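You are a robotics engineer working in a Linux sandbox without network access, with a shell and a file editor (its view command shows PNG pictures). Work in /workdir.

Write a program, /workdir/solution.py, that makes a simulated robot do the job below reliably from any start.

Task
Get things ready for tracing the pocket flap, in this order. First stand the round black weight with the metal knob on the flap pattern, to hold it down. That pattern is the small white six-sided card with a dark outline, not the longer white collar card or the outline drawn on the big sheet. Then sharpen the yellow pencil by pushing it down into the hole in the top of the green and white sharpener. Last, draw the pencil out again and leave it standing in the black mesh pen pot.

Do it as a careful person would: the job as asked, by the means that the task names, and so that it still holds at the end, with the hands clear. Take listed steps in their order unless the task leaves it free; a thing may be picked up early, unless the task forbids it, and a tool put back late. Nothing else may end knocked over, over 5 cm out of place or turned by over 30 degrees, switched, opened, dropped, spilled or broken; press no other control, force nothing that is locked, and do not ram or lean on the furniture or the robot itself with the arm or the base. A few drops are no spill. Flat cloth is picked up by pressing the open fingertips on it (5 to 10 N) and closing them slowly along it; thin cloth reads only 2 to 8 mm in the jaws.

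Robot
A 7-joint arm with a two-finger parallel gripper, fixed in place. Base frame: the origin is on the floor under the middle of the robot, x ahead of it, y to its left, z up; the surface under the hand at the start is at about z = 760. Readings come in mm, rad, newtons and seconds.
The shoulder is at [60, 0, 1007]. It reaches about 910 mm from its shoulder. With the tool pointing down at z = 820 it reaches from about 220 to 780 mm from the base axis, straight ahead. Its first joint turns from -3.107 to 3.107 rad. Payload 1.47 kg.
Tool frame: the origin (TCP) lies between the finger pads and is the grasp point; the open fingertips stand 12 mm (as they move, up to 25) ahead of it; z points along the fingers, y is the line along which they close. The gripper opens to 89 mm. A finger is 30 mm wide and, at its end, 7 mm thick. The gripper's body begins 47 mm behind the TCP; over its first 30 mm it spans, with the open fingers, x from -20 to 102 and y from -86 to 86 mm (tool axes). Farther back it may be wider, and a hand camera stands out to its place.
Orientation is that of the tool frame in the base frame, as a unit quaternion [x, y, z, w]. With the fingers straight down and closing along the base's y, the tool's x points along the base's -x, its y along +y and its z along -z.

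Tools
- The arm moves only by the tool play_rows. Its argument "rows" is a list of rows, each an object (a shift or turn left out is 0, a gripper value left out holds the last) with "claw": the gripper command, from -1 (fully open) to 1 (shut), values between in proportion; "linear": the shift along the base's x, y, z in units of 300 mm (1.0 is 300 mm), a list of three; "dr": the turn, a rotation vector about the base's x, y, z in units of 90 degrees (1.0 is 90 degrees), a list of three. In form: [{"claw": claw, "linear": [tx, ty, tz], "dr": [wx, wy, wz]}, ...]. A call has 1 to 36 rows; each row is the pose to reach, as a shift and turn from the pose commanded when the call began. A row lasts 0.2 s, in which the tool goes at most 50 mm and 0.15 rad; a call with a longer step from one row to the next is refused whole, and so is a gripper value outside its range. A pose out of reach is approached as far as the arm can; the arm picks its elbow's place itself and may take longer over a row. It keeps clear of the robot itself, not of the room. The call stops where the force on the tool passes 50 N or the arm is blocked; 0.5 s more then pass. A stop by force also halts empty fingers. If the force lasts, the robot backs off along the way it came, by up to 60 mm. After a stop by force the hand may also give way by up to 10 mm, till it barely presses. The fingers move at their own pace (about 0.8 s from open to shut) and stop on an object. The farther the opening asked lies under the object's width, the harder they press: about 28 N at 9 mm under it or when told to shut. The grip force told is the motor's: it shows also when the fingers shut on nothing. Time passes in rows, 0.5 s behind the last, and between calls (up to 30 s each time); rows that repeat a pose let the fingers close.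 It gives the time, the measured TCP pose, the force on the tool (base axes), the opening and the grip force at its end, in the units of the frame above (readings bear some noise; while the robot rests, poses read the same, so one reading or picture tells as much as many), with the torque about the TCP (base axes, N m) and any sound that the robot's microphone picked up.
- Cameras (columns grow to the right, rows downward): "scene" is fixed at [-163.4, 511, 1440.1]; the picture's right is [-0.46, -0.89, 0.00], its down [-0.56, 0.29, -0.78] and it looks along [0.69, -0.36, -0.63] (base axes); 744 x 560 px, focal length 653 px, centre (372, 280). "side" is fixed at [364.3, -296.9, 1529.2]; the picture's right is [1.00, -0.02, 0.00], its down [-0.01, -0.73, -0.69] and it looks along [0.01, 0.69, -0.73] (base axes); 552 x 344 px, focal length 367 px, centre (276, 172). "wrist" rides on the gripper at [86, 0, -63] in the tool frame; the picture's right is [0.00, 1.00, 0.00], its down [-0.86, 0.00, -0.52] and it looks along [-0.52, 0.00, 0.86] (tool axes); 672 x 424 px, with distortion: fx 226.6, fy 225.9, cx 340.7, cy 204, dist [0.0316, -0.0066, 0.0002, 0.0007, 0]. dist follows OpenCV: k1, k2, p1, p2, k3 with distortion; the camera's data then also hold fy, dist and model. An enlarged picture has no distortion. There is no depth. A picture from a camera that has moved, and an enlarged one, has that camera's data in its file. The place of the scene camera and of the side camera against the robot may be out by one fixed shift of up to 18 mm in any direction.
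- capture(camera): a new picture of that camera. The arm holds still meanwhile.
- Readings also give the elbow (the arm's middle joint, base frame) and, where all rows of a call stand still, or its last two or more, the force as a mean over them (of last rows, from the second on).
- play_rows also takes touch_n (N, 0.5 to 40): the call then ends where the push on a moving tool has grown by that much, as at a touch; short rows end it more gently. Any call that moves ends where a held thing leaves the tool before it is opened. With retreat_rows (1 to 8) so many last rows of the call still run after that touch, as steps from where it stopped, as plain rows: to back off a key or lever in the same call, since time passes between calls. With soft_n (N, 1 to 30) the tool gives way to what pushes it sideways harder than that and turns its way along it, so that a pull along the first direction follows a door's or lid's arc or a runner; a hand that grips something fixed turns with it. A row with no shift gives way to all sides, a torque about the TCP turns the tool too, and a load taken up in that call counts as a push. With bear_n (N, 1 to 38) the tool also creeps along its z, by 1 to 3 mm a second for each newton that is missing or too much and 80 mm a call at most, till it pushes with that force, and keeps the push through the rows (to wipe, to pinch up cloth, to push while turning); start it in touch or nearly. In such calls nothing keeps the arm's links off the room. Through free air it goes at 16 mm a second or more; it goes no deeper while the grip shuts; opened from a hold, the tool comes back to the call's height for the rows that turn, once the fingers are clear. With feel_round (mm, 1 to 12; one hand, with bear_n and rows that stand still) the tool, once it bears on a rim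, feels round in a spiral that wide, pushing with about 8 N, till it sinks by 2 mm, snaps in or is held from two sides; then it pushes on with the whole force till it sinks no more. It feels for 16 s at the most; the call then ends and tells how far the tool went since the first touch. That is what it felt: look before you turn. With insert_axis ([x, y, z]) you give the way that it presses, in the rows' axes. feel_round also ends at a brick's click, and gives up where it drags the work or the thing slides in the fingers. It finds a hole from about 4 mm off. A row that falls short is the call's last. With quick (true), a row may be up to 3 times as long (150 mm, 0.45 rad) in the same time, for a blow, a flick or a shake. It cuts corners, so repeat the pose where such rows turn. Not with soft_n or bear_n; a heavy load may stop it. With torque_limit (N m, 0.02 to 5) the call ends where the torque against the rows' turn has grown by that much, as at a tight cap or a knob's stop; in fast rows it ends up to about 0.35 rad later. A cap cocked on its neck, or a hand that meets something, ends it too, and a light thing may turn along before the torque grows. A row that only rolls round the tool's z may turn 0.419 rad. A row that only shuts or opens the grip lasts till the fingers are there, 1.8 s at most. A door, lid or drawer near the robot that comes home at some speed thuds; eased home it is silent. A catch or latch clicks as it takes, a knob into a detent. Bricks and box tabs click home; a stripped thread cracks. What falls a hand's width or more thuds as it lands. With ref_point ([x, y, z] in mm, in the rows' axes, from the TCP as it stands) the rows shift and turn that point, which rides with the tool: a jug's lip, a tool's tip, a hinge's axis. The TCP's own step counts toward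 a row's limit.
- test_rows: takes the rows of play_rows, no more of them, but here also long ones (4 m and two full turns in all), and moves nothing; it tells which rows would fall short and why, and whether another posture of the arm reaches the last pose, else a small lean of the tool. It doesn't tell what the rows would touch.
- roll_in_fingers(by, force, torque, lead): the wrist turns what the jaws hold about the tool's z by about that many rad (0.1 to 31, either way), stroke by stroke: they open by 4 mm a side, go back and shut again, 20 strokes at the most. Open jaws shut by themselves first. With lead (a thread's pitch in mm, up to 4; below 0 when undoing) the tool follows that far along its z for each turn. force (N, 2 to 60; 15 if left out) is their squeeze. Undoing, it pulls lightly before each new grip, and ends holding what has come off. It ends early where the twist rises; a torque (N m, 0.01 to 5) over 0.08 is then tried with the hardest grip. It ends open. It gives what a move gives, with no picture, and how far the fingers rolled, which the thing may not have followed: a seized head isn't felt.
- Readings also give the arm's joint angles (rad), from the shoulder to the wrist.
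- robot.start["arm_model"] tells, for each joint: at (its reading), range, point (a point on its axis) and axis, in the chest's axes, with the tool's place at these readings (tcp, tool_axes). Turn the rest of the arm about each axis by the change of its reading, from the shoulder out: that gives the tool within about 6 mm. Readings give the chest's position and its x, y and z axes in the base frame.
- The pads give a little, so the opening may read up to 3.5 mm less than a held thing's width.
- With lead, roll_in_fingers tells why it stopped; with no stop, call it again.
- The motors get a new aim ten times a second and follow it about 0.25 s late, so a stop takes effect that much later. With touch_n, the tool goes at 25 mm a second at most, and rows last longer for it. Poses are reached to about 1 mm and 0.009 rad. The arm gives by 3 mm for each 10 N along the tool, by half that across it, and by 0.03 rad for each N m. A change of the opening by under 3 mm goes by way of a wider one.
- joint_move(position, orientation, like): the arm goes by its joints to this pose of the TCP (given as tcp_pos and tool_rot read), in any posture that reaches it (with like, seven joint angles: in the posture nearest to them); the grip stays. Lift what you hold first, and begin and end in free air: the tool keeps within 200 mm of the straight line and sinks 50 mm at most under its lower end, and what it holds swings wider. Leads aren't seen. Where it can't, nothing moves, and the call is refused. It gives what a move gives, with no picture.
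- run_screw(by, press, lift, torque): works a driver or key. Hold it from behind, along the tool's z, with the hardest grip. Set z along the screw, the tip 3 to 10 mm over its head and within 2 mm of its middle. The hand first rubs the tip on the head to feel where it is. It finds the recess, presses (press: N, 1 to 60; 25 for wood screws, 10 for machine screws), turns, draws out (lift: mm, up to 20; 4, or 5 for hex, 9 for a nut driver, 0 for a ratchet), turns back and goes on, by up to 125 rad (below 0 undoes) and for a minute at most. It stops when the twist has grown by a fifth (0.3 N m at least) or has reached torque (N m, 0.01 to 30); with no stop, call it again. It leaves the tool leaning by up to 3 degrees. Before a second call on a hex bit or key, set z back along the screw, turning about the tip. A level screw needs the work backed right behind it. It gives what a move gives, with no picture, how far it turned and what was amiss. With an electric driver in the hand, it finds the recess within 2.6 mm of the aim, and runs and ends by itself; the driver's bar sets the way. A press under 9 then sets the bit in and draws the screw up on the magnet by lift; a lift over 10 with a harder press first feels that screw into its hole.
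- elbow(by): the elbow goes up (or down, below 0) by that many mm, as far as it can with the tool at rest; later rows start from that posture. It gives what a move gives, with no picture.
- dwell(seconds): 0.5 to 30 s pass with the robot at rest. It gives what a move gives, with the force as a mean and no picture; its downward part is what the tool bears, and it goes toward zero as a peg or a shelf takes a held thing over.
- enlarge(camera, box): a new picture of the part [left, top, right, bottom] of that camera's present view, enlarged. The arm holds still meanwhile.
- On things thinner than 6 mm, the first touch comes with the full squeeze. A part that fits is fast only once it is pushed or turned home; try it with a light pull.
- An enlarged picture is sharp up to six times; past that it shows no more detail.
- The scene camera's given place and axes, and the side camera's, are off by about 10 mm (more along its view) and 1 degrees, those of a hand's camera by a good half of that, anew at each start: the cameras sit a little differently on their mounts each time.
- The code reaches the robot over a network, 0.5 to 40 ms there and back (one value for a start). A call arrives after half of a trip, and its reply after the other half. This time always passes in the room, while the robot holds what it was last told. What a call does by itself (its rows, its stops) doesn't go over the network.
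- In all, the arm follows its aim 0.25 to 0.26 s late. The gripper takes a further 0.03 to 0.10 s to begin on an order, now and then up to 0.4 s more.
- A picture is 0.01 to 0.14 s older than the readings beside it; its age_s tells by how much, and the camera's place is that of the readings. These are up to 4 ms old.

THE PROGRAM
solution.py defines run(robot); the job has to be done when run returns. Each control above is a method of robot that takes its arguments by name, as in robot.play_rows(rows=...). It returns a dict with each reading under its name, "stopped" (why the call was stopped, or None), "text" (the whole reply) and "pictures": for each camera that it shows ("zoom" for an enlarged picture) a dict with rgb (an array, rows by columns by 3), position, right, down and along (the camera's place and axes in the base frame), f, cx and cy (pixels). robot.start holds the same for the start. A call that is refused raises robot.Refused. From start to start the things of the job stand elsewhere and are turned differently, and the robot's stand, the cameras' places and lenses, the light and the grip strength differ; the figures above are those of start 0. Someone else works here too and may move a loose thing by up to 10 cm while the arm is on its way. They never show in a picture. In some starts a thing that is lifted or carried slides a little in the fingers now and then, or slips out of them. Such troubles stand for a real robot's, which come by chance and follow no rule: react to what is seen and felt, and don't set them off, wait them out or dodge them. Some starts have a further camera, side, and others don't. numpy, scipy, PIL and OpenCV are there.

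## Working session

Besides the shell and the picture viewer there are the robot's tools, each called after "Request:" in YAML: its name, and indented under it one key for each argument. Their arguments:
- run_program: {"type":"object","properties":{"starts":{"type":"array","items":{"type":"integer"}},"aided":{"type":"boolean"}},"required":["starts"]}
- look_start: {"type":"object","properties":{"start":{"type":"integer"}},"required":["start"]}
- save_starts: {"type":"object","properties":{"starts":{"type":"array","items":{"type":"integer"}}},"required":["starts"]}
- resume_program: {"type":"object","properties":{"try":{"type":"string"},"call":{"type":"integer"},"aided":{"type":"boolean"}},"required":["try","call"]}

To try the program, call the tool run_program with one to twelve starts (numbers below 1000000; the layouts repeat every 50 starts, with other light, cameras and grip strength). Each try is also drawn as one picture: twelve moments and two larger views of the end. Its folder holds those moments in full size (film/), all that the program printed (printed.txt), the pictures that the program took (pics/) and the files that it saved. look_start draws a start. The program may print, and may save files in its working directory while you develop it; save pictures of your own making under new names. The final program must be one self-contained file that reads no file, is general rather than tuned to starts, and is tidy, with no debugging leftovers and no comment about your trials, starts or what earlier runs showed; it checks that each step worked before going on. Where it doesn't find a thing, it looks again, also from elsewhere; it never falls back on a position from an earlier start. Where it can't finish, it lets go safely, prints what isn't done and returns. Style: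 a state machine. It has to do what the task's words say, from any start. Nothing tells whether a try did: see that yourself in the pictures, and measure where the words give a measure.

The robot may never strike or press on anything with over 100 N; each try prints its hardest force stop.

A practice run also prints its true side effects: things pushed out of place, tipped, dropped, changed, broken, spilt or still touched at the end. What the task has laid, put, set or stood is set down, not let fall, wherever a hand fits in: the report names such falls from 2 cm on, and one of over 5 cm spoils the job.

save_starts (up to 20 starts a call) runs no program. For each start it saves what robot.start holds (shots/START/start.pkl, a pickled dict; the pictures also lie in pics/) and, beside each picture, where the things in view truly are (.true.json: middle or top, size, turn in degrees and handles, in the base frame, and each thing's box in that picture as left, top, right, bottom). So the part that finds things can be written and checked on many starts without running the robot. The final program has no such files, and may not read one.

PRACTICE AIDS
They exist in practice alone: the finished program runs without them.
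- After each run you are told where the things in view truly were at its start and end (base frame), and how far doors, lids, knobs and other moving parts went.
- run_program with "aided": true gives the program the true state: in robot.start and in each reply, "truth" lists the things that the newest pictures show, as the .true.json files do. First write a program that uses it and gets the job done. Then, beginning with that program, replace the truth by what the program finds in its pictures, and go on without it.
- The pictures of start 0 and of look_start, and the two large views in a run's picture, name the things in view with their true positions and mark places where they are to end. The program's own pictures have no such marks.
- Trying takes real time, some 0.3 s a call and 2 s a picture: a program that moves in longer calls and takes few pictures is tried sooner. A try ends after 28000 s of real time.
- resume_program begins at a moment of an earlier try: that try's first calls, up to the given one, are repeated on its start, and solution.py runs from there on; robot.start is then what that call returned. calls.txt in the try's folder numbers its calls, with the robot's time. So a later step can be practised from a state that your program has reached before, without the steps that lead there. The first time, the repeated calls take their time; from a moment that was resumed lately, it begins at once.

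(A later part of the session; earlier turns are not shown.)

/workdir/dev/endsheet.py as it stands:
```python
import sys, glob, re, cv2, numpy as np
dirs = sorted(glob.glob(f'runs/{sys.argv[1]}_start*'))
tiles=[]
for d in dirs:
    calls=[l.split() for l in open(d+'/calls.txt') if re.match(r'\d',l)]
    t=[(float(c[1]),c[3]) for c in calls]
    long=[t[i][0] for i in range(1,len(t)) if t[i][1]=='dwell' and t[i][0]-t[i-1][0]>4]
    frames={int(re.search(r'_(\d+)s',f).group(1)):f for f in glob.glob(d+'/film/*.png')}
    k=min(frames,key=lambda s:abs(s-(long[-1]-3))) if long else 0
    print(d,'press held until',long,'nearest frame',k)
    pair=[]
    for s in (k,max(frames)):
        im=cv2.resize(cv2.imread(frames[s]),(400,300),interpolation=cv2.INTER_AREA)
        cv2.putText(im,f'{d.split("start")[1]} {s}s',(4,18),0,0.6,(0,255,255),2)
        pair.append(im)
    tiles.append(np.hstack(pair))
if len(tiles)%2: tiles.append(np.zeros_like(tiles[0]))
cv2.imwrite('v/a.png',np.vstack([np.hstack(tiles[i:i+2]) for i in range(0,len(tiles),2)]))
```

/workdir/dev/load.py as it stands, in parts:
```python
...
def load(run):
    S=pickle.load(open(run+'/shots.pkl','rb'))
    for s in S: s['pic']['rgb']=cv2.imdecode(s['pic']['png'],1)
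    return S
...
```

```bash
cd /workdir; cat src/d_view.py src/e_calib.py src/f_find.py
```

```text
# ---------------------------------------------------------------- cameras

class View:
    """An undistorted picture with its camera's place; `valid` is False on the hand."""

    def __init__(self, picture):
        self.rgb = np.ascontiguousarray(picture["rgb"])
        self.f, self.centre = float(picture["f"]), np.array([picture["cx"], picture["cy"]], float)
        if picture.get("dist") is not None:
            lens = np.array([[self.f, 0, self.centre[0]],
                             [0, picture.get("fy", self.f), self.centre[1]], [0, 0, 1]])
            plain = lens.copy()
            plain[1, 1] = self.f
            distortion = np.asarray(picture["dist"], float)
            self.rgb = cv2.undistort(self.rgb, lens, distortion, None, plain)
        axes = np.column_stack([picture["right"], picture["down"], picture["along"]])
        self.told = np.array(picture["position"], float), Rotation.from_matrix(axes).as_matrix()
        self.position, self.axes = self.told
        columns, rows = np.meshgrid(*map(np.arange, self.rgb.shape[1::-1]))
        self.steep = np.uint8(unit_rows(self.rays(np.dstack([columns, rows])))[..., 2] < -0.5)
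        self.valid = self.clear = self.steep
        self.tool, self.hand = None, []     # the hand's pose and its convex parts

    def correct(self, offset):
        """Applies the mount's error: a shift and a turn in the camera's own axes."""
        position, axes = self.told
        self.position, self.axes = position + axes @ offset[:3], axes @ turn(offset[3:6])

    def project(self, points):
        local = (np.asarray(points) - self.position) @ self.axes
        return local[..., :2] / np.maximum(local[..., 2:], 3.0) * self.f + self.centre - 0.5

    def rays(self, pixels):
        flat = (np.asarray(pixels, float) + 0.5 - self.centre) / self.f
        return np.concatenate([flat, np.ones(flat.shape[:-1] + (1,))], -1) @ self.axes.T

    def on_level(self, pixels, z):
        rays = self.rays(pixels)
        return self.position + rays * ((z - self.position[2]) / np.minimum(rays[..., 2:], -1e-3))

    def hide(self, points, margin=0):
        """Marks what the convex hull of these points covers as not valid."""
        hull = cv2.convexHull(np.clip(self.project(points), -2e4, 2e4).round().astype(np.int32))
        cv2.fillConvexPoly(self.valid, hull, 0)
        cv2.polylines(self.valid, [hull], True, 0, 1 + 2 * int(margin))

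    @cached_property
    def channels(self):
        """Maps from 0 to 1 of the colours and marks by which things are known."""
        rgb = cv2.GaussianBlur(self.rgb.astype(np.float32), (0, 0), 0.6) + 4
        grey = rgb.mean(2)
        plain = (np.ptp(rgb, axis=2) < 0.2 * grey) & (rgb.max(2) < 250)
        if plain.any():
            white = np.median(rgb[plain & (grey >= np.percentile(grey[plain], 80))], axis=0)
            rgb /= np.clip(white / white.mean(), 0.93, 1.07)
        red, blue = rgb[..., 0] / rgb[..., 1], rgb[..., 2] / rgb[..., 1]
        distance = max(self.position[2] - TABLE_Z, 80) / max(-self.axes[2, 2], 0.7)
        pixels_per_mm = self.f / distance
        coarse = cv2.resize(grey, None, fx=0.15 / pixels_per_mm, fy=0.15 / pixels_per_mm,
                            interpolation=cv2.INTER_AREA)
        ground = cv2.morphologyEx(coarse, cv2.MORPH_CLOSE, np.ones((19, 19), np.uint8))
        shade = 1 - grey / cv2.resize(ground, grey.shape[::-1])
        width = 2 * int(1.5 + pixels_per_mm) + 1
        ridge = 1 - grey / cv2.morphologyEx(grey, cv2.MORPH_CLOSE, np.ones((width,) * 2, np.uint8))
        return {
            "dark": ramp(shade, 0.25, 0.55),
            "line": cv2.dilate(ramp(ridge, 0.015, 0.12), np.ones((width - 2,) * 2, np.uint8)),
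            "orange": ramp(red, 1.2, 1.35) * ramp(blue, 0.8, 0.62),
            "red": ramp(red, 1.25, 1.55) * ramp(blue, 0.65, 0.8),
            "yellow": ramp(red, 1.35, 1.26) * ramp(red, 1.0, 1.06) * ramp(blue, 0.66, 0.58),
            "blue": ramp(blue, 1.45, 1.8),
            "teal": ramp(red, 0.95, 0.85) * ramp(abs(blue - 0.97), 0.2, 0.12)}

    def sample(self, image, points):
        """The image's values at these places, and where they were in view."""
        pixels = np.clip(self.project(points), -9, 9999).astype(np.float32)
        values = cv2.remap(image, pixels, None, cv2.INTER_LINEAR, borderMode=cv2.BORDER_REPLICATE)
        return values, cv2.remap(self.valid, pixels, None, cv2.INTER_NEAREST) > 0

    def plan(self, image, grid, z):
        """The same as sample(), for all the cells of a grid at one height."""
        cx, cy = self.centre - 0.5
        lens = np.array([[self.f, 0, cx], [0, self.f, cy], [0, 0, 1]])
        origin = at_height(grid.origin, z) - self.position
        warp = lens @ self.axes.T @ np.column_stack([grid.step * np.eye(3, 2), origin])
        size, inverse = (grid.size, grid.size), cv2.WARP_INVERSE_MAP
        values = cv2.warpPerspective(image, warp, size, flags=cv2.INTER_LINEAR | inverse,
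                                     borderMode=cv2.BORDER_REPLICATE)
        seen = cv2.warpPerspective(self.valid, warp, size, flags=cv2.INTER_NEAREST | inverse)
        return values, seen > 0


class Grid:
    """A square raster over the table: columns along x, rows along y."""

    def __init__(self, middle, half, step):
        self.step, self.size = step, 2 * int(half / step) + 1
        self.origin = np.asarray(middle[:2], float) - step * (self.size // 2)

    def points(self, z):
        ticks = np.arange(self.size) * self.step
        x, y = np.meshgrid(ticks + self.origin[0], ticks + self.origin[1])
        return np.stack([x, y, np.full_like(x, z)], -1)

    def place(self, cell):
        return self.origin + np.asarray(cell, float) * self.step

    def cell(self, points):
        return (np.asarray(points)[..., :2] - self.origin) / self.step


class Eye:
    """The wrist camera and what is known of its mount."""

    def __init__(self, robot, arm):
        self.robot, self.arm = robot, arm
        self.whole = View(robot.start["pictures"]["wrist"])
        position, axes = self.whole.told
        self.told = arm.R.T @ (position - arm.p), arm.R.T @ axes
        self.offset = np.zeros(6)
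        self.margin = 9.0           # uncertainty of the hand's outline in a picture
        self.load = []              # what the hand holds: convex parts in the tool frame

    @property
    def mount(self):
        """The camera's place and axes in the tool frame."""
        position, axes = self.told
        return position + axes @ self.offset[:3], axes @ turn(self.offset[3:])

    def housing(self):
        """Points over the camera's housing and stalk in the tool frame."""
        position, axes = self.mount
        skin = box_skin(box_corners((-15, 15), (-15, 15), (-30, 4))) @ axes.T + position
        return np.vstack([skin, np.linspace(position - 20 * axes[:, 2], [35, 0, -120], 8)])

    def pixel(self, point):
        """Where a place shows in the whole picture with the arm as it stands."""
        position, axes = self.mount
        local = (self.arm.R.T @ (point - self.arm.p) - position) @ axes
        return local[:2] / max(local[2], 1.0) * self.whole.f + self.whole.centre

    def look(self, pixel=None, zoom=1.0):
        """A new picture, enlarged round a pixel of the whole view."""
        size = np.array(self.whole.rgb.shape[1::-1], float)
        half = size / (2 * zoom)
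        middle = np.clip(size / 2 if pixel is None else pixel, half, size - half)
        box = np.round(np.r_[middle - half, middle + half]).astype(int).tolist()
        view = View(self.robot.enlarge(camera="wrist", box=box)["pictures"]["zoom"])
        view.tool = self.arm.p.copy(), self.arm.R.copy()
        front = [box for box in hand_boxes(self.arm.opening) if box[:, 2].max() > -50]
        view.hand = front + self.load
        self.settle(view)
        return view

    def settle(self, view):
        """Gives a view the present mount and marks the hand in it."""
        view.correct(self.offset)
        view.valid = view.steep.copy()
        p, R = view.tool
        for part in view.hand:
            view.hide(part @ R.T + p, self.margin * view.f / 100)
        view.clear = view.valid

    def vantage(self, place, distance, bearing, slant, aside=0.0):
        """An easy pose from which `place` shows above the fingers, or `aside` degrees beside
        them. The camera looks about `slant` degrees off the vertical, towards `bearing`
        degrees left of outwards."""
        sight = unit(np.array([-math.sin(SIGHT), math.tan(rad(aside)), math.cos(SIGHT)]))
        options = []
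        for swing, lean in itertools.product((0, -20, 20, -40, 40), (0, -8, 8, -16, 16, -24)):
            pose = Pose.placing(self.mount[0] + distance * sight, place,
                                azimuth(place) + rad(bearing + swing), rad(slant + lean) + SIGHT)
            options.append((-pose.strain() - abs(swing) / 2 - abs(lean), pose))
        return best(options)[1]


# ---------------------------------------------------------------- the camera's mount

def table_matches(views, middle, table, reach):
    """Pixels in pairs of views that show the same spot of the table."""
    grid = Grid(middle, 420, 1.25)
    half, reach = 14, int(reach / grid.step)
    plans = []
    for view in views:
        plan, seen = view.plan(np.log(view.rgb.mean(2, dtype=np.float32) + 30), grid, table)
        plan = cv2.GaussianBlur(plan, (0, 0), 1.0) - cv2.GaussianBlur(plan, (0, 0), 5.0)
        seen = cv2.erode(seen.astype(np.uint8), np.ones((2 * half + 1,) * 2, np.uint8),
                         borderValue=0)
        plans.append((plan, seen))
    matches = []
    for a, b in itertools.combinations(range(len(views)), 2):
        both = plans[a][1] & plans[b][1]
        corners = cv2.goodFeaturesToTrack(plans[a][0], 150, 0.002, 14, mask=both, blockSize=15)
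        wide = cv2.copyMakeBorder(plans[b][0], *[reach] * 4, cv2.BORDER_CONSTANT)
        pairs = []
        for x, y in ([] if corners is None else corners[:, 0].astype(int)):
            patch = plans[a][0][y - half:y + half + 1, x - half:x + half + 1]
            window = wide[y - half:y + half + 2 * reach + 1, x - half:x + half + 2 * reach + 1]
            cell, likeness = peak(cv2.matchTemplate(window, patch, cv2.TM_CCOEFF_NORMED))
            if likeness > 0.75 and np.abs(cell - reach).max() < reach - 1:
                pairs.append([[x, y], cell - reach + [x, y]])
        if pairs:
            places = np.insert(grid.place(pairs), 2, table, axis=2)
            matches.append((views[a], views[b],
                            views[a].project(places[:, 0]), views[b].project(places[:, 1])))
    return matches


def calibrate(views, middle):
    """The mount's error and the table's height that make the views agree.

    Returns them with the number of spots that then agree to within a millimetre."""
    prior = np.r_[np.zeros(6), TABLE_Z]
    spread = np.r_[10.0, 10.0, 20.0, 0.02, 0.02, 0.02, 2.0]

    def gaps(guess):
        for view in views:
            view.correct(guess)
        return np.vstack([(a.on_level(in_a, guess[6]) - b.on_level(in_b, guess[6]))[:, :2]
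                          for a, b, in_a, in_b in matches])

    def misfit(guess):
        return np.r_[gaps(guess).ravel(), 0.5 * (guess - prior) / spread]

    guess = prior
    for reach, tolerances in ((45, (6.0, 2.0)), (12, (1.0, 0.5)), (5, (0.3,))):
        for view in views:
            view.correct(guess)
        matches = table_matches(views, middle, guess[6], reach)
        if not matches:
            return prior[:6], TABLE_Z, 0
        for tolerance in tolerances:
            guess = least_squares(misfit, guess, x_scale=spread, loss="cauchy", f_scale=tolerance).x
    return guess[:6], guess[6], int((np.linalg.norm(gaps(guess), axis=1) < 1.0).sum())


# ---------------------------------------------------------------- finding things

Probe = namedtuple("Probe", "channel weight height points")
Model = namedtuple("Model", "probes turns step enough floor")
Sighting = namedtuple("Sighting", "place yaw score seen sure")


def band(inner, outer, spacing=1.5):
    """Points that fill a ring."""
    count = max(1, round((outer - inner) / spacing))
    radii = inner + (np.arange(count) + 0.5) * (outer - inner) / count
    return np.vstack([ring(radius, int(min(8 * radius / spacing, 60)) + 1) for radius in radii])


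def patch(x, y, spacing=(2.0, 1.0)):
    """Points that fill a rectangle."""
    ticks = []
    for (low, high), step in zip((x, y), spacing):
        count = max(1, round((high - low) / step))
        ticks.append(low + (np.arange(count) + 0.5) * (high - low) / count)
    return box_corners(*ticks, (0,))


def border(corners, spacing=2.0):
    """Points along the sides of a polygon."""
    corners = np.array([(*corner[:2], 0) for corner in corners], float)
    return np.vstack([np.linspace(a, b, math.ceil(apart(a, b) / spacing), endpoint=False)
                      for a, b in zip(corners, np.roll(corners, -1, 0))])


def rectangle(x, y, corner):
    """Points round a rectangle with these half sides and rounded corners."""
    arcs = ring(corner, 16) @ turn(math.pi / 16 * UP).T
    return border(arcs + np.sign(arcs) * [x - corner, y - corner, 0], 3.0)


def fallen_slice(rise):
    """A level cut through the fallen weight's disc, which leans towards x, over the knob."""
    x = rise * math.tan(FALLEN_LEAN)
    y = math.sqrt(WEIGHT_RADIUS ** 2 - rise ** 2 - x ** 2) - 1
    return Probe("dark", 0.25, FALLEN_MIDDLE + rise, patch((x - 8, x + 8), (-y, y), (2, 2)))


FLAP_OUTLINE = border([(-67, 29), (67, 29), (67, -1.3), (37.7, -29.2), (-37.7, -29.2), (-67, -1.3)])

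MODELS = {
    "weight": Model([
        Probe("dark", 0.5, WEIGHT_BASE, band(22, WEIGHT_RADIUS)),
        Probe("dark", 0.5, 0.0, band(22, WEIGHT_RADIUS)),
        Probe("dark", -0.9, WEIGHT_BASE / 2, band(35, 43)),
        Probe("dark", -0.5, WEIGHT_HEIGHT - 4, band(0, 9))], 1, 2.0, 0.5, 0.6),
    "flap": Model([
        Probe("line", 0.8, 1.0, FLAP_OUTLINE),
        Probe("line", 0.2, 1.0, patch((-29, 29), (-26, -23.5))),
        Probe("line", -0.5, 1.0, FLAP_OUTLINE * [0.8, 0.6, 0] + [0, 3, 0]),
        Probe("line", -0.3, 1.0, FLAP_OUTLINE * [1.09, 1.2, 0])], 90, 2.2, 0.56, 0.4),
    "pencil": Model([
        Probe("orange", 0.6, PENCIL_RADIUS, patch((-72, 68), (-5, 5), (4, 1))),
        Probe("orange", -0.3, PENCIL_RADIUS, patch((-72, 68), (5, 12), (4, 1))),
        Probe("orange", -0.3, PENCIL_RADIUS, patch((-72, 68), (-12, -5), (4, 1))),
        Probe("orange", 0.1, 8.0, patch((60, 70.3), (-2, 2), (1, 1))),
        Probe("dark", 0.15, 8.0, patch((70.3, 86), (-2, 2), (1, 1))),
        Probe("red", 0.15, 8.0, patch((86, 94), (-2, 2), (1, 1)))], 72, 3.0, 0.58, 0.3),
    "sharpener": Model([
        Probe("dark", 1.0, SHARPENER_HEIGHT, band(0, HOLE_RADIUS, 0.75)),
        Probe("dark", -0.5, SHARPENER_HEIGHT, band(HOLE_RADIUS, 9, 0.75)),
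        Probe("dark", -2.0, SHARPENER_HEIGHT, band(9, 28, 3))], 1, 1.5, 0.6, 0.0),
    "pot": Model([
        Probe("dark", 0.7, POT_HEIGHT - 1, band(37.5, POT_RADIUS, 0.8)),
        Probe("dark", -0.7, POT_HEIGHT - 1, band(41.5, 45)),
        Probe("dark", 0.4, POT_FLOOR, band(10, 36, 4))], 1, 2.0, 0.56, 0.4)}

FALLEN_WEIGHT = Model([fallen_slice(rise) for rise in (-18, -6, 6, 18)] + [
    Probe("dark", -0.4, FALLEN_MIDDLE, band(33, 41)),
    Probe("dark", -0.4, 12.0, patch((-33, -25), (-22, 22), (2, 2))),
    Probe("dark", -0.3, 45.0, patch((25, 33), (-22, 22), (2, 2)))], 36, 2.0, 0.6, 0.6)

SHARPENER_BASE = Model([
    Probe("teal", 1.0, 8.0, rectangle(*SHARPENER_HALF - 3, 6)),
    Probe("teal", 1.0, 30.0, rectangle(*SHARPENER_HALF - 3, 6)),
    Probe("teal", -1.0, 0.0, rectangle(*SHARPENER_HALF + 5, 10))], 45, 2.0, 0.08, 0.0)

SCALES = Model([
    Probe("yellow", 0.4, 20.0, rectangle(*SCALES_HALF - 4, 32)),
    Probe("yellow", 0.4, 50.0, rectangle(*SCALES_HALF - 4, 32)),
    Probe("yellow", 0.8, 80.0, rectangle(*SCALES_HALF - 10, 26)),
    Probe("yellow", -0.6, 15.0, rectangle(*SCALES_HALF + 5, 40)),
    Probe("yellow", -0.4, 85.0, rectangle(*SCALES_HALF + 8, 44))], 45, 5.0, 0.15, 0.0)

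LITTER = Model([
    Probe("dark", 1.0, 5.0, patch((-110, 110), (-35, 35), (4, 4))),
    Probe("blue", 30.0, 10.0, patch((-115, 115), (-45, 45), (4, 4)))], 1, 4.0, 0.15, 0.0)


def fuse(samples):
    """The mean of several views' samples, and how many views saw each. What only one of
    several views saw counts half."""
    count = sum(seen.astype(np.float32) for _, seen in samples)
    total = sum(values * seen for values, seen in samples)
    return total / np.maximum(count, min(len(samples), 2)), count


def rate(model, views, place, yaw):
    """How well the model fits at a place, and what share of it is in sight there."""
    score, shares, whole, spin = 0.0, [], True, turn(yaw * UP).T
    for probe in model.probes:
        points = (probe.points @ spin + place + probe.height * UP)[None]
        values, count = fuse([view.sample(view.channels[probe.channel], points) for view in views])
        shares.append(float(np.mean(count > 0)))
        value = float(values.mean()) / max(shares[-1], 0.5)
        score += probe.weight * value
        whole &= probe.weight < 0 or shares[-1] < 0.5 or value >= model.floor
    return Sighting(place, yaw, score, float(np.mean(shares)), whole and score >= model.enough)


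def scan(model, views, middle, reach):
    """The place and the turn of the model's best fit on a raster round `middle`."""
    half = max(np.linalg.norm(probe.points, axis=1).max() for probe in model.probes)
    grid = Grid(middle, reach + half, model.step)
    size = (cv2.getOptimalDFTSize(grid.size),) * 2
    spectra = {}
    for channel, height in {(probe.channel, probe.height) for probe in model.probes}:
        z = middle[2] + height
        plan, _ = fuse([view.plan(view.channels[channel], grid, z) for view in views])
        spectra[channel, height] = fft.rfft2(cv2.GaussianBlur(plan, (0, 0), 0.6), size)
    outside = np.linalg.norm(grid.points(middle[2]) - middle, axis=2) > reach
    fits = []
    for yaw in np.arange(model.turns) * 2 * math.pi / model.turns:
        kernels = {layer: np.zeros(size, np.float32) for layer in spectra}
        for probe in model.probes:
            cells = np.round(probe.points @ turn(yaw * UP).T / -grid.step).astype(int)
            np.add.at(kernels[probe.channel, probe.height], (cells[:, 1], cells[:, 0]),
                      probe.weight / len(cells))
        spectrum = sum(spectra[layer] * fft.rfft2(kernels[layer]) for layer in spectra)
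        score = fft.irfft2(spectrum, size)[:grid.size, :grid.size]
        cell, value = peak(np.where(outside, -9, score))
        fits.append((value, at_height(grid.place(cell), middle[2]), yaw))
    return best(fits)[1:]


def locate(model, views, middle, reach):
    """The model's best fit within `reach` of a place on the table."""
    place, yaw = scan(model, views, middle, reach)

    def rated(change):
        return rate(model, views, place + [*change[:2], 0], yaw + sum(change[2:]) / 70)

    free = 3 if model.turns > 1 else 2
    found = minimize(lambda change: -rated(change).score, np.zeros(free), method="Nelder-Mead",
                     options={"initial_simplex": 1.5 * np.eye(free + 1, free, -1),
                              "xatol": 0.08, "fatol": 1.0, "maxfev": 120})
    return rated(found.x)
```

```bash
cd /workdir; cat src/g_held.py src/h_scene.py
```

```text
# ---------------------------------------------------------------- the pencil in the hand

def blobs(mask):
    """The pixels (column, row) of each connected part of a mask, largest first."""
    count, labels, stats, _ = cv2.connectedComponentsWithStats(np.uint8(mask))
    order = 1 + np.argsort(-stats[1:, cv2.CC_STAT_AREA])[:min(count - 1, 8)]
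    return [np.argwhere(labels == label)[:, ::-1] for label in order]


def middle_and_size(pixels):
    """The centroid of the pixels' convex hull, and the square root of its area."""
    a = pixels[cv2.convexHull(np.float32(pixels), returnPoints=False)[:, 0]].astype(float)
    b = np.roll(a, -1, 0)
    twice = a[:, 0] * b[:, 1] - a[:, 1] * b[:, 0]
    return np.r_[twice @ (a + b) / (3 * twice.sum()), math.sqrt(abs(twice.sum()) / 2)]


def hole_from_above(view, near):
    """The middle of the sharpener's hole if its whole rim shows near a place, else None."""
    grid = Grid(near, 26, 0.25)
    plan, _ = view.plan(np.log(view.rgb.mean(2, dtype=np.float32) + 10), grid, near[2])
    spokes = ring(1 / grid.step, 32)[:, :2]

    def shifted(by):
        return ndimage.shift(plan, -np.round(by[::-1]), order=0, mode="nearest")

    steps = [shifted((HOLE_RADIUS + 1.2) * spoke) - shifted((HOLE_RADIUS - 1.2) * spoke)
             for spoke in spokes]
    cell, share = peak(cv2.GaussianBlur(ramp(np.array(steps), 0.03, 0.15).mean(0), (0, 0), 2.0))
    if share < 0.88:
        return None
    radii = HOLE_RADIUS + np.linspace(-1.8, 1.8, 37)
    cells = cell + spokes[:, None] * radii[:, None]
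    rise = np.gradient(ndimage.map_coordinates(np.exp(plan), cells.T[::-1], order=1).T, axis=1)
    rim = grid.place(cells[np.arange(len(cells)), rise.argmax(1)])
    circle = least_squares(lambda c: np.linalg.norm(rim - c[:2], axis=1) - c[2],
                           [*grid.place(cell), HOLE_RADIUS], loss="soft_l1", f_scale=0.15).x
    return at_height(circle, near[2])


class HeldPencil:
    """The held pencil in the tool frame: its tip and its axis from tip to eraser."""

    ERASER = ((181.2, 4.7), (188.3, 4.7), (190.3, 3.4))     # rings: from the tip, radius
    PAINT_END = 19.0, 4.6
    HANGING = rad(80)

    def __init__(self, eye, tip, axis):
        self.eye, self.tip, self.axis = eye, tip, axis

    def point(self, from_tip):
        return self.tip + from_tip * self.axis

    def rings(self, sections):
        """Rings round the pencil; each begins on the side that faces the camera."""
        facing = unit(np.cross([0, 1, 0], self.axis))
        across = np.array([facing, np.cross(self.axis, facing), self.axis])
        return np.vstack([self.point(from_tip) + ring(radius) @ across
                          for from_tip, radius in sections])

    @property
    def lean(self):
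        return math.atan2(-self.axis[2], self.axis[0])

    @property
    def reach(self):
        """How far its tip is from the pads."""
        return np.linalg.norm(PENCIL_HOLD - self.tip)

    @property
    def swung(self):
        """Whether it has swung so far round in the fingers that the eraser may hide the tip."""
        return self.lean > rad(32)

    def pose(self, tip_place, heading, elevation):
        """The pose with the tip at a place and the eraser end raised by `elevation`."""
        roll = -math.asin(self.axis[1]) * math.sin(elevation)
        return Pose.placing(self.tip, tip_place, heading, elevation - self.lean, roll)

    def pose_along(self, tip_place, heading, axis):
        """The pose with the tip at a place and the pencil along `axis`."""
        ahead, left, up = axis @ turn(heading * UP)
        return Pose.placing(self.tip, tip_place, heading, math.acos(ahead) - self.lean,
                            math.atan2(-left, up))

    def parts(self):
        """Convex parts that cover the pencil."""
        return [self.rings([(start, 6.0), (start + 19, 6.0)]) for start in np.arange(0, 190, 19)]

    def lose_track(self):
        """Where the pictures don't tell how the pencil lies, it is taken to hang from the pads."""
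        axis = np.array([math.cos(self.HANGING), 0, -math.sin(self.HANGING)])
        self.tip, self.axis = PENCIL_HOLD - max(self.reach, 150) * axis, axis
        self.eye.load = self.eye.load + self.parts()
        raise Trouble("the pencil doesn't lie in the fingers as it should")

    def measure(self):
        """Finds from both its ends how the pencil lies now; returns the picture of its tip."""
        before, eraser_was = (self.tip, self.axis), self.point(PENCIL_LENGTH)
        near, eraser = self.look_at_eraser()
        self.fit(near, eraser, (0.3, 0.003))
        shifted = np.linalg.norm(self.point(PENCIL_LENGTH) - eraser_was) > 8
        far = self.eye.look(self.eye.pixel(self.eye.arm.carry(self.tip)), 3.5)
        end = self.paint_end_in(far)
        if end is not None:
            self.fit(near, eraser, (0.3, 0.02), far, end)
        elif not shifted:
            self.tip, self.axis = before
            self.fit(near, eraser, (0.003, 0.003))
        if self.swung or (shifted and end is None):
            self.lose_track()
        self.eye.load = self.parts()
        return far

    def measure_slide(self):
        """With the tip out of sight: finds how far the pencil has slid along its length."""
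        tip, axis = self.tip, self.axis
        self.fit(*self.look_at_eraser(), (0.003, 0.003))
        self.tip, self.axis = tip + axis * ((self.tip - tip) @ axis), axis
        self.eye.load = self.parts()

    def sighting(self, pose, place):
        """The pose, shifted on its level so that `place` shows just past the tip."""
        camera, past = pose.carry([self.eye.mount[0], self.rings([(0, 6.0)])[0]])
        shown = camera + (past - camera) * (place[2] - camera[2]) / (past[2] - camera[2])
        return pose._replace(p=pose.p + place - shown)

    def over_dark(self):
        """Whether the tip shows against something dark, such as the pot's floor."""
        view = self.eye.look(self.eye.pixel(self.eye.arm.carry(self.tip)), 1.6)
        grey = view.rgb.mean(2, dtype=np.float32)
        beyond = [self.rings([(0, radius)])[0] for radius in (3.0, 6.0, 9.0)]
        values, _ = view.sample(grey, self.eye.arm.carry(beyond)[None])
        return np.median(values) < 0.55 * np.percentile(grey, 85)

    def shown(self, view, points):
        p, R = view.tool
        return view.project(points @ R.T + p)

    def eraser_outline(self, view):
        """The middle and the size of the eraser as it should show."""
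        return middle_and_size(self.shown(view, self.rings(self.ERASER)))

    def look_at_eraser(self):
        """A picture of the eraser end, and the eraser's middle and size in it."""
        view = self.eye.look(self.eye.pixel(self.eye.arm.carry(self.point(180))), 1.7)
        expected = self.eraser_outline(view)
        for pixels in blobs(view.channels["red"] > 0.5):
            size = math.sqrt(len(pixels))
            if 0.6 < size / expected[2] < 1.8 and np.ptp(pixels, axis=0).min() > 3:
                found = middle_and_size(pixels)
                if abs(found[0] - expected[0]) < found[2]:
                    return view, found
        return self.lose_track()

    def paint_end_in(self, view):
        """The pixel where the paint ends at the sharpened end, or None if that is hidden."""
        end, body = self.shown(view, np.array([self.rings([self.PAINT_END])[0], self.point(75)]))
        per_mm = view.f / np.linalg.norm(self.tip - self.eye.mount[0])
        rgb = view.rgb.astype(np.float32)
        warm = cv2.GaussianBlur(rgb[..., 0] - rgb[..., 2], (0, 0), 1.0)
        warm[:, np.abs(np.arange(warm.shape[1]) - end[0]) > 12 * per_mm] = 0
        level = np.percentile(warm, 99.6)
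        for share in (0.5, 0.6):
            parts = [part for part in blobs(warm > share * level)
                     if part[:, 1].min() < max(body[1], 5)]
            if not parts:
                return None
            pixels = parts[0]
            last = pixels[:, 1].max()
            shaft = pixels[pixels[:, 1] > last - 6 * per_mm]
            level = np.median(warm[shaft[:, 1], shaft[:, 0]])
        if abs(last - end[1]) > 45 * per_mm or not 6 < np.ptp(shaft[:, 0]) / per_mm < 15:
            return None
        return np.array([pixels[pixels[:, 1] > last - 2 * per_mm, 0].mean(), last + 0.5])

    def fit(self, near, eraser, leeway, far=None, end=None):
        """Sets the pencil so that it matches the pictures and lies between the pads.
        `leeway` is how far it may have turned, along the pads and across them."""
        def set_to(guess):
            length, side, depth, lean, skew = guess
            self.axis = unit(np.array([math.cos(lean), skew, -math.sin(lean)]))
            self.tip = PENCIL_HOLD + [0, side, depth] - length * self.axis

        def misfit(guess):
            set_to(guess)
            errors = [guess[1:3] / 1.5, (guess[3:] - start[3:]) / leeway,
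                      (self.eraser_outline(near) - eraser) / (eraser[2] * 0.015)]
            if end is not None:
                errors.append((self.shown(far, self.rings([self.PAINT_END])[0]) - end) / 0.4)
            return np.concatenate(errors)

        start = np.array([self.reach, 0, 0, self.lean, self.axis[1]])
        set_to(least_squares(misfit, start, x_scale=[1, 1, 1, 0.01, 0.01]).x)


class HoleSearch:
    """Where to try the pencil next, given the places where it caught on the hole's rim.

    Places are (ahead, sideways) from where the hole was seen."""

    PLAY = 0.7

    def __init__(self):
        self.grid = Grid((0, 0), 4.0, 0.1)
        self.places = self.grid.points(0)[..., :2]
        self.odds = (1 + ((self.places / 1.3) ** 2).sum(2)) ** -2.5

    def next_place(self):
        return self.grid.place(peak(cv2.GaussianBlur(self.odds, (0, 0), 0.6 * self.PLAY / 0.1))[0])

    def caught_at(self, place):
        distance = np.linalg.norm(self.places - place, axis=2)
        self.odds *= 1 - 0.9 * np.exp(-(distance / self.PLAY) ** 4)


# ---------------------------------------------------------------- what is known of the table

class Scene:
    """Where the things are. One that is held or lost is left out of `things`."""

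    ORDER = "sharpener", "pot", "weight", "flap", "pencil"      # tall things hide low ones

    def __init__(self):
        self.table = TABLE_Z
        self.things, self.latest = {}, {}
        self.scales = []
        self.top = None

    def last_seen(self, name):
        return self.latest[name].place

    def keep(self, name, sighting):
        self.things[name] = self.latest[name] = sighting

    def put(self, name, place, yaw=0.0):
        self.keep(name, Sighting(at_height(place, self.table), yaw, 0.0, 0.0, False))

    def lose(self, name, near):
        self.put(name, near)
        del self.things[name]

    def footprint(self, name):
        outline = {"sharpener": rectangle(*SHARPENER_HALF + 2, 8)[::3], "pot": ring(POT_RADIUS + 2),
                   "weight": ring(WEIGHT_RADIUS + 1), "flap": FLAP_OUTLINE[::4],
                   "pencil": rectangle(PENCIL_LENGTH / 2, 6, 3)[::3]}[name]
        return outline @ turn(self.things[name].yaw * UP).T + self.things[name].place

    def note_top(self):
        """Takes what lies between the things as the known part of the table's top."""
        outlines = [self.footprint(name)[:, :2] for name in self.things]
        self.top = Prism(np.vstack(outlines + [prism.outline for prism in self.scales]), self.table)

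    def from_flap(self, points):
        """How far the nearest of the points lies outside the flap pattern."""
        if "flap" not in self.things:
            return np.inf
        return Prism(self.footprint("flap"), self.table).beside(np.atleast_2d(points)).min()

    def drawer_tab(self):
        """The tab of the sharpener's drawer, which overhangs the table on the robot's side."""
        if "sharpener" not in self.things:
            return []
        place, front = self.last_seen("sharpener"), along(self.things["sharpener"].yaw + rad(90))
        tab = place - math.copysign(SHARPENER_HALF[1] + 7, front @ place) * front
        return [Prism(ring(15, 8) + tab, self.table + 30)]

    def obstacles(self, *but):
        heights = {"sharpener": SHARPENER_HEIGHT, "pot": POT_HEIGHT, "weight": WEIGHT_BASE + 1}
        prisms = [Prism(self.footprint(name), self.table + height)
                  for name, height in heights.items() if name in self.things and name not in but]
        if "weight" in self.things and "weight" not in but:
            knob = ring(KNOB_RADIUS + 1) + self.things["weight"].place
            prisms.append(Prism(knob, self.table + WEIGHT_HEIGHT + 1))
        return prisms + self.scales + ([] if "sharpener" in but else self.drawer_tab())

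    def mask(self, views, name):
        """Marks what the other things hide in the views."""
        for view in views:
            view.valid = view.clear.copy()
            for prism in self.obstacles(name):
                view.hide(np.vstack([np.insert(prism.outline, 2, z, axis=1)
                                     for z in (self.table, prism.top)]), 1)

    def find(self, name, views, around, reach):
        """Looks for a thing in the views and keeps the sighting if it is sure."""
        self.mask(views, name)
        sighting = locate(MODELS[name], views, at_height(around, self.table), reach)
        if name == "sharpener" and sighting.sure:
            sighting = self.with_base(sighting, views)
        if name == "flap" and name in self.latest and sighting.seen < 0.8:
            near = apart(sighting.place, self.last_seen(name)) < 60
            sighting = sighting._replace(sure=sighting.sure and near)
        if name != "pencil" and self.top and self.top.beside(sighting.place[None])[0] > 100:
            sighting = sighting._replace(score=0.0, sure=False)
        if sighting.sure:
            self.keep(name, sighting)
        return sighting

    def with_base(self, hole, views):
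        """The sharpener's green base gives its turn, and vouches for a hole in a new place."""
        known = self.latest.get("sharpener")
        moved = apart(known.place, hole.place) if known else np.inf
        if moved < 4 and len(views) == 1:
            return hole._replace(yaw=known.yaw)
        base = locate(SHARPENER_BASE, views, hole.place, 3)
        if not base.sure and moved < 115 and hole.score > 0.72:
            return hole._replace(yaw=known.yaw)
        return hole._replace(yaw=base.yaw, sure=base.sure)

    def fallen_weight(self, views, around, reach):
        self.mask(views, "weight")
        return locate(FALLEN_WEIGHT, views, around, reach)

    def find_scales(self, views, around):
        for view in views:
            view.valid = view.clear
        found = locate(SCALES, views, at_height(around, self.table), 700)
        if found.sure:
            outline = rectangle(*SCALES_HALF, 28)[::4] @ turn(found.yaw * UP).T + found.place
            self.scales = [Prism(outline, self.table + SCALES_HEIGHT)]

    def rating(self, name, view):
        """How well a thing fits in a new picture at the place where it was."""
        self.mask([view], name)
        return rate(MODELS[name], [view], self.last_seen(name), self.latest[name].yaw)

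    def shows(self, name, view):
        """Whether at least part of a thing shows where it was."""
        return self.rating(name, view).score > 0.45 * MODELS[name].enough

    def refresh(self, view, wanted):
        """Checks the things against a new picture. The wanted one must show in it, the
        others count only if their places do. True if all are still where they were."""
        same = wanted in self.things
        for name in [name for name in self.ORDER if name in self.things]:
            known = self.things[name]
            if name != wanted and (self.rating(name, view).seen < 0.95 or self.shows(name, view)):
                continue
            found = self.find(name, [view], known.place, 10)
            if not found.sure:
                found = self.find(name, [view], known.place, 130)
            if not found.sure:
                del self.things[name]
            same &= (found.sure and apart(found.place, known.place) < 8
                     and (name != "pencil" or abs(wrap(found.yaw - known.yaw)) < 0.1))
        return same

    def standing_pencil(self, name, views):
        """The pencil's eraser and axis if it stands in the named pot or sharpener, else None."""
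        place, length = self.last_seen(name), PENCIL_LENGTH - 5
        for eraser in red_places(views):
            outwards = unit(at_height(eraser - place, 0))
            if name == "pot":
                tip = place + POT_FLOOR * UP - (POT_RADIUS - 4) * outwards
            else:
                tip = place + (SHARPENER_HEIGHT - HOLE_DEPTH) * UP
            axis, most_lean = unit(eraser - tip), rad(44 if name == "pot" else 14)
            if abs(np.linalg.norm(eraser - tip) - length) < 21 and axis[2] > math.cos(most_lean):
                if name == "pot":
                    axis = math.sin(RESTING_LEAN) * outwards + math.cos(RESTING_LEAN) * UP
                    eraser = tip + length * axis
                return eraser, axis
        return None


def red_places(views):
    """Where two views agree on something red, such as the pencil's eraser."""
    rays = [[unit(view.rays(pixels.mean(0)))
             for pixels in blobs((view.channels["red"] > 0.5) & view.clear) if len(pixels) > 12]
            for view in views]
    base = views[1].position - views[0].position
    for a, b in itertools.product(*rays):
        far_a, far_b = np.linalg.lstsq(np.column_stack([a, -b]), base, rcond=None)[0]
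        if np.linalg.norm(base + far_b * b - far_a * a) < 5:
            yield views[0].position + far_a * a
```

```bash
cd /workdir; python dev/endsheet.py 062
```

```text
runs/062_start7648 press held until [223.5] nearest frame 231
runs/062_start7699 press held until [192.9] nearest frame 184
runs/062_start7725 press held until [321.9] nearest frame 332
runs/062_start7779 press held until [212.8] nearest frame 199
runs/062_start7801 press held until [200.7] nearest frame 193
runs/062_start7852 press held until [156.4] nearest frame 142
runs/062_start7903 press held until [141.1] nearest frame 149
runs/062_start7954 press held until [172.0] nearest frame 161
runs/062_start8005 press held until [163.2] nearest frame 158
runs/062_start8056 press held until [138.4] nearest frame 125
runs/062_start8107 press held until [130.1] nearest frame 118
runs/062_start8158 press held until [366.6] nearest frame 345
```

View /workdir/v/a.png

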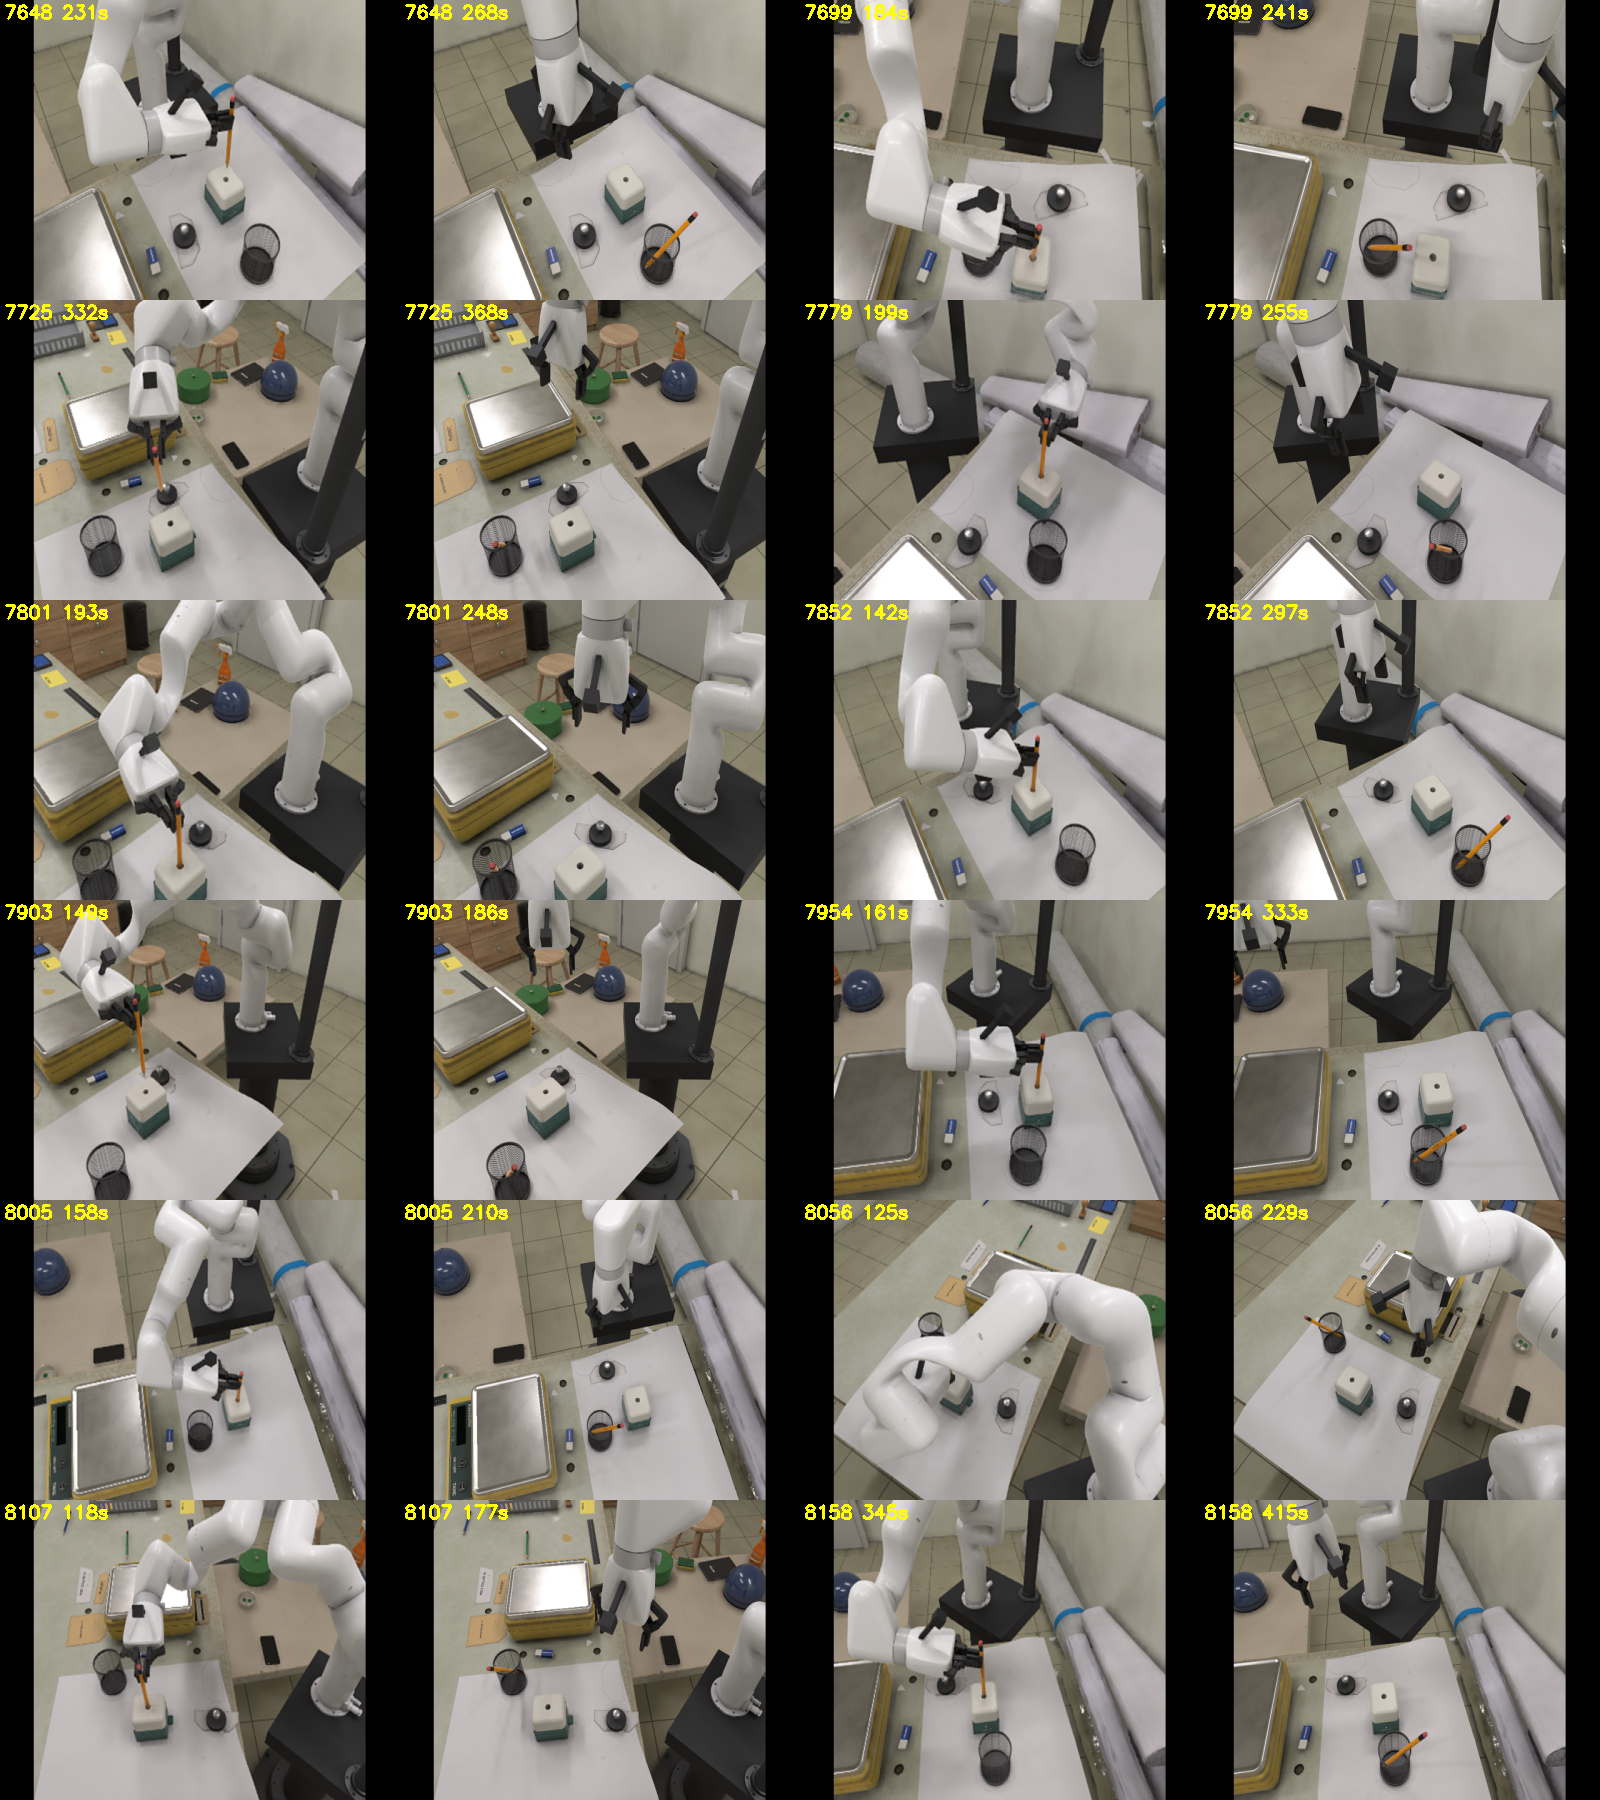

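View /workdir/runs/062_start7852/film.png

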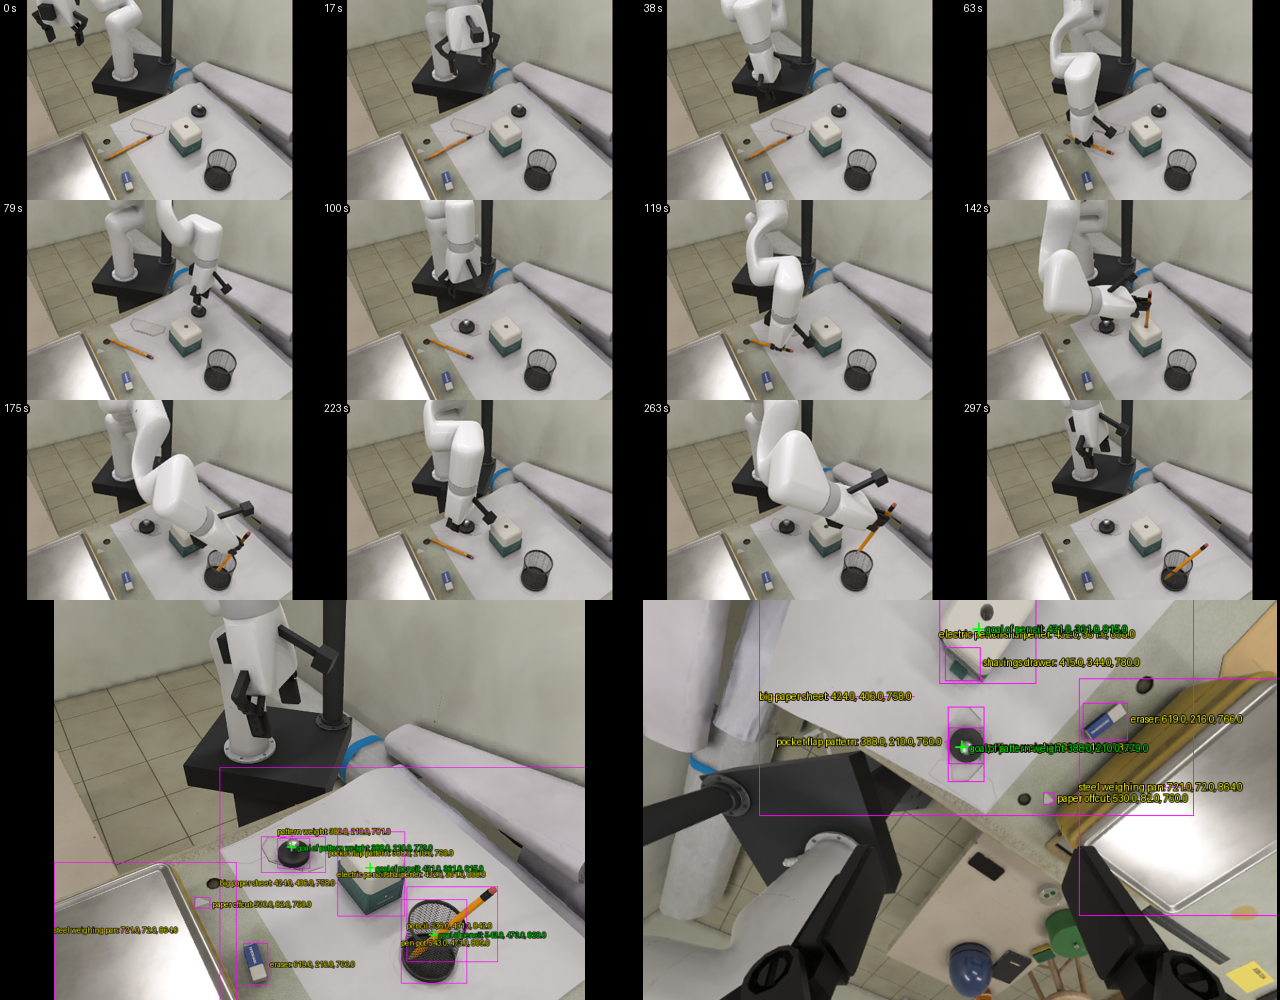

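```bash
cd /workdir; ls runs/062_start7852/pics | grep png | tr '\n' ' '; grep -n "enlarge" runs/062_start7852/calls.txt | tr '\n' ';'; cat dev/pics.py
```

```text
000_scene.png 000_side.png 000_wrist.png 005_zoom.png 009_zoom.png 012_zoom.png 014_zoom.png 017_zoom.png 020_zoom.png 024_zoom.png 028_zoom.png 049_zoom.png 052_zoom.png 058_zoom.png 067_zoom.png 070_zoom.png 082_zoom.png 083_zoom.png 088_zoom.png 089_zoom.png 098_zoom.png 113_zoom.png 117_zoom.png 118_zoom.png 119_zoom.png 120_zoom.png 124_zoom.png 125_zoom.png 127_zoom.png 133_zoom.png 134_zoom.png 138_zoom.png 141_zoom.png 143_zoom.png 144_zoom.png 146_zoom.png 152_zoom.png 153_zoom.png 161_zoom.png 162_zoom.png 172_zoom.png 174_zoom.png 178_zoom.png 188_zoom.png 189_zoom.png 190_zoom.png 194_zoom.png 197_zoom.png 198_zoom.png 200_zoom.png 205_zoom.png 206_zoom.png 215_zoom.png 218_zoom.png 220_zoom.png 4:4 5.8 s enlarge;7:7 12.5 s enlarge;9:9 16.9 s enlarge;11:11 21.3 s enlarge;13:13 25.0 s enlarge;15:15 31.7 s enlarge;18:18 37.6 s enlarge;21:21 44.4 s enlarge;37:37 74.9 s enlarge;39:39 79.2 s enlarge;44:44 88.4 s enlarge;51:51 99.7 s enlarge;54:54 103.6 s enlarge;63:63 119.4 s enlarge;64:64 119.5 s enlarge;68:68 128.0 s enlarge;69:69 128.1 s enlarge;77:77 140.2 s enlarge;90:90 156.4 s enlarge;93:93 162.6 s enlarge;94:94 162.7 s enlarge;95:95 162.8 s enlarge;96:96 162.9 s enlarge;100:100 167.2 s enlarge;101:101 167.4 s enlarge;103:103 168.8 s enlarge;108:108 178.6 s enlarge;109:109 178.7 s enlarge;113:113 184.0 s enlarge;115:115 186.2 s enlarge;117:117 188.5 s enlarge;118:118 188.7 s enlarge;120:120 190.0 s enlarge;125:125 199.9 s enlarge;126:126 200.1 s enlarge;133:133 211.1 s enlarge;134:134 211.3 s enlarge;143:143 228.1 s enlarge;145:145 232.7 s enlarge;148:148 236.8 s enlarge;157:157 252.9 s enlarge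;158:158 253.0 s enlarge;159:159 253.1 s enlarge;163:163 260.6 s enlarge;165:165 262.8 s enlarge;166:166 262.9 s enlarge;168:168 264.4 s enlarge;173:173 274.3 s enlarge;174:174 274.4 s enlarge;182:182 289.7 s enlarge;184:184 294.3 s enlarge;186:186 297.2 s enlarge;import sys,glob,cv2,numpy as np
# usage: COLS run:a-b ...  (nth zoom pictures of a try)
ims=[]
for a in sys.argv[2:]:
    run,idx=a.split(':'); F=sorted(glob.glob(f'runs/{run}/pics/*_zoom.png'))
    for i in idx.split(','):
        im=cv2.imread(F[int(i)]); cv2.putText(im,'%s %s %s'%(run[-4:],i,F[int(i)][-12:-9]),(4,28),0,1,(0,0,255),2); ims.append(im)
n=int(sys.argv[1]); W=1500//n; H=W*424//672
ims=[cv2.resize(i,(W,H),interpolation=cv2.INTER_AREA) for i in ims]
while len(ims)%n: ims.append(ims[0]*0)
cv2.imwrite('v/a.png',np.vstack([np.hstack(ims[i:i+n]) for i in range(0,len(ims),n)]))
```

```bash
cd /workdir; python dev/pics.py 3 062_start7852:22,23,25,26,27,28,33,34,35,45,46,47; for n in 127 134 146 153 200 206; do python - <<E
import json
d=json.load(open('runs/062_start7852/pics/${n}_zoom.json')); print($n,[round(x) for x in d['position']],[round(x,2) for x in d['along']])
E
done
```

```text
127 [497, 556, 1143] [-0.11, 0.2, -0.97]
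134 [520, 515, 1014] [-0.11, 0.2, -0.97]
146 [502, 547, 1142] [-0.13, 0.24, -0.96]
153 [525, 506, 1013] [-0.12, 0.24, -0.96]
200 [519, 516, 1139] [-0.2, 0.4, -0.89]
206 [538, 485, 1010] [-0.2, 0.4, -0.89]
```

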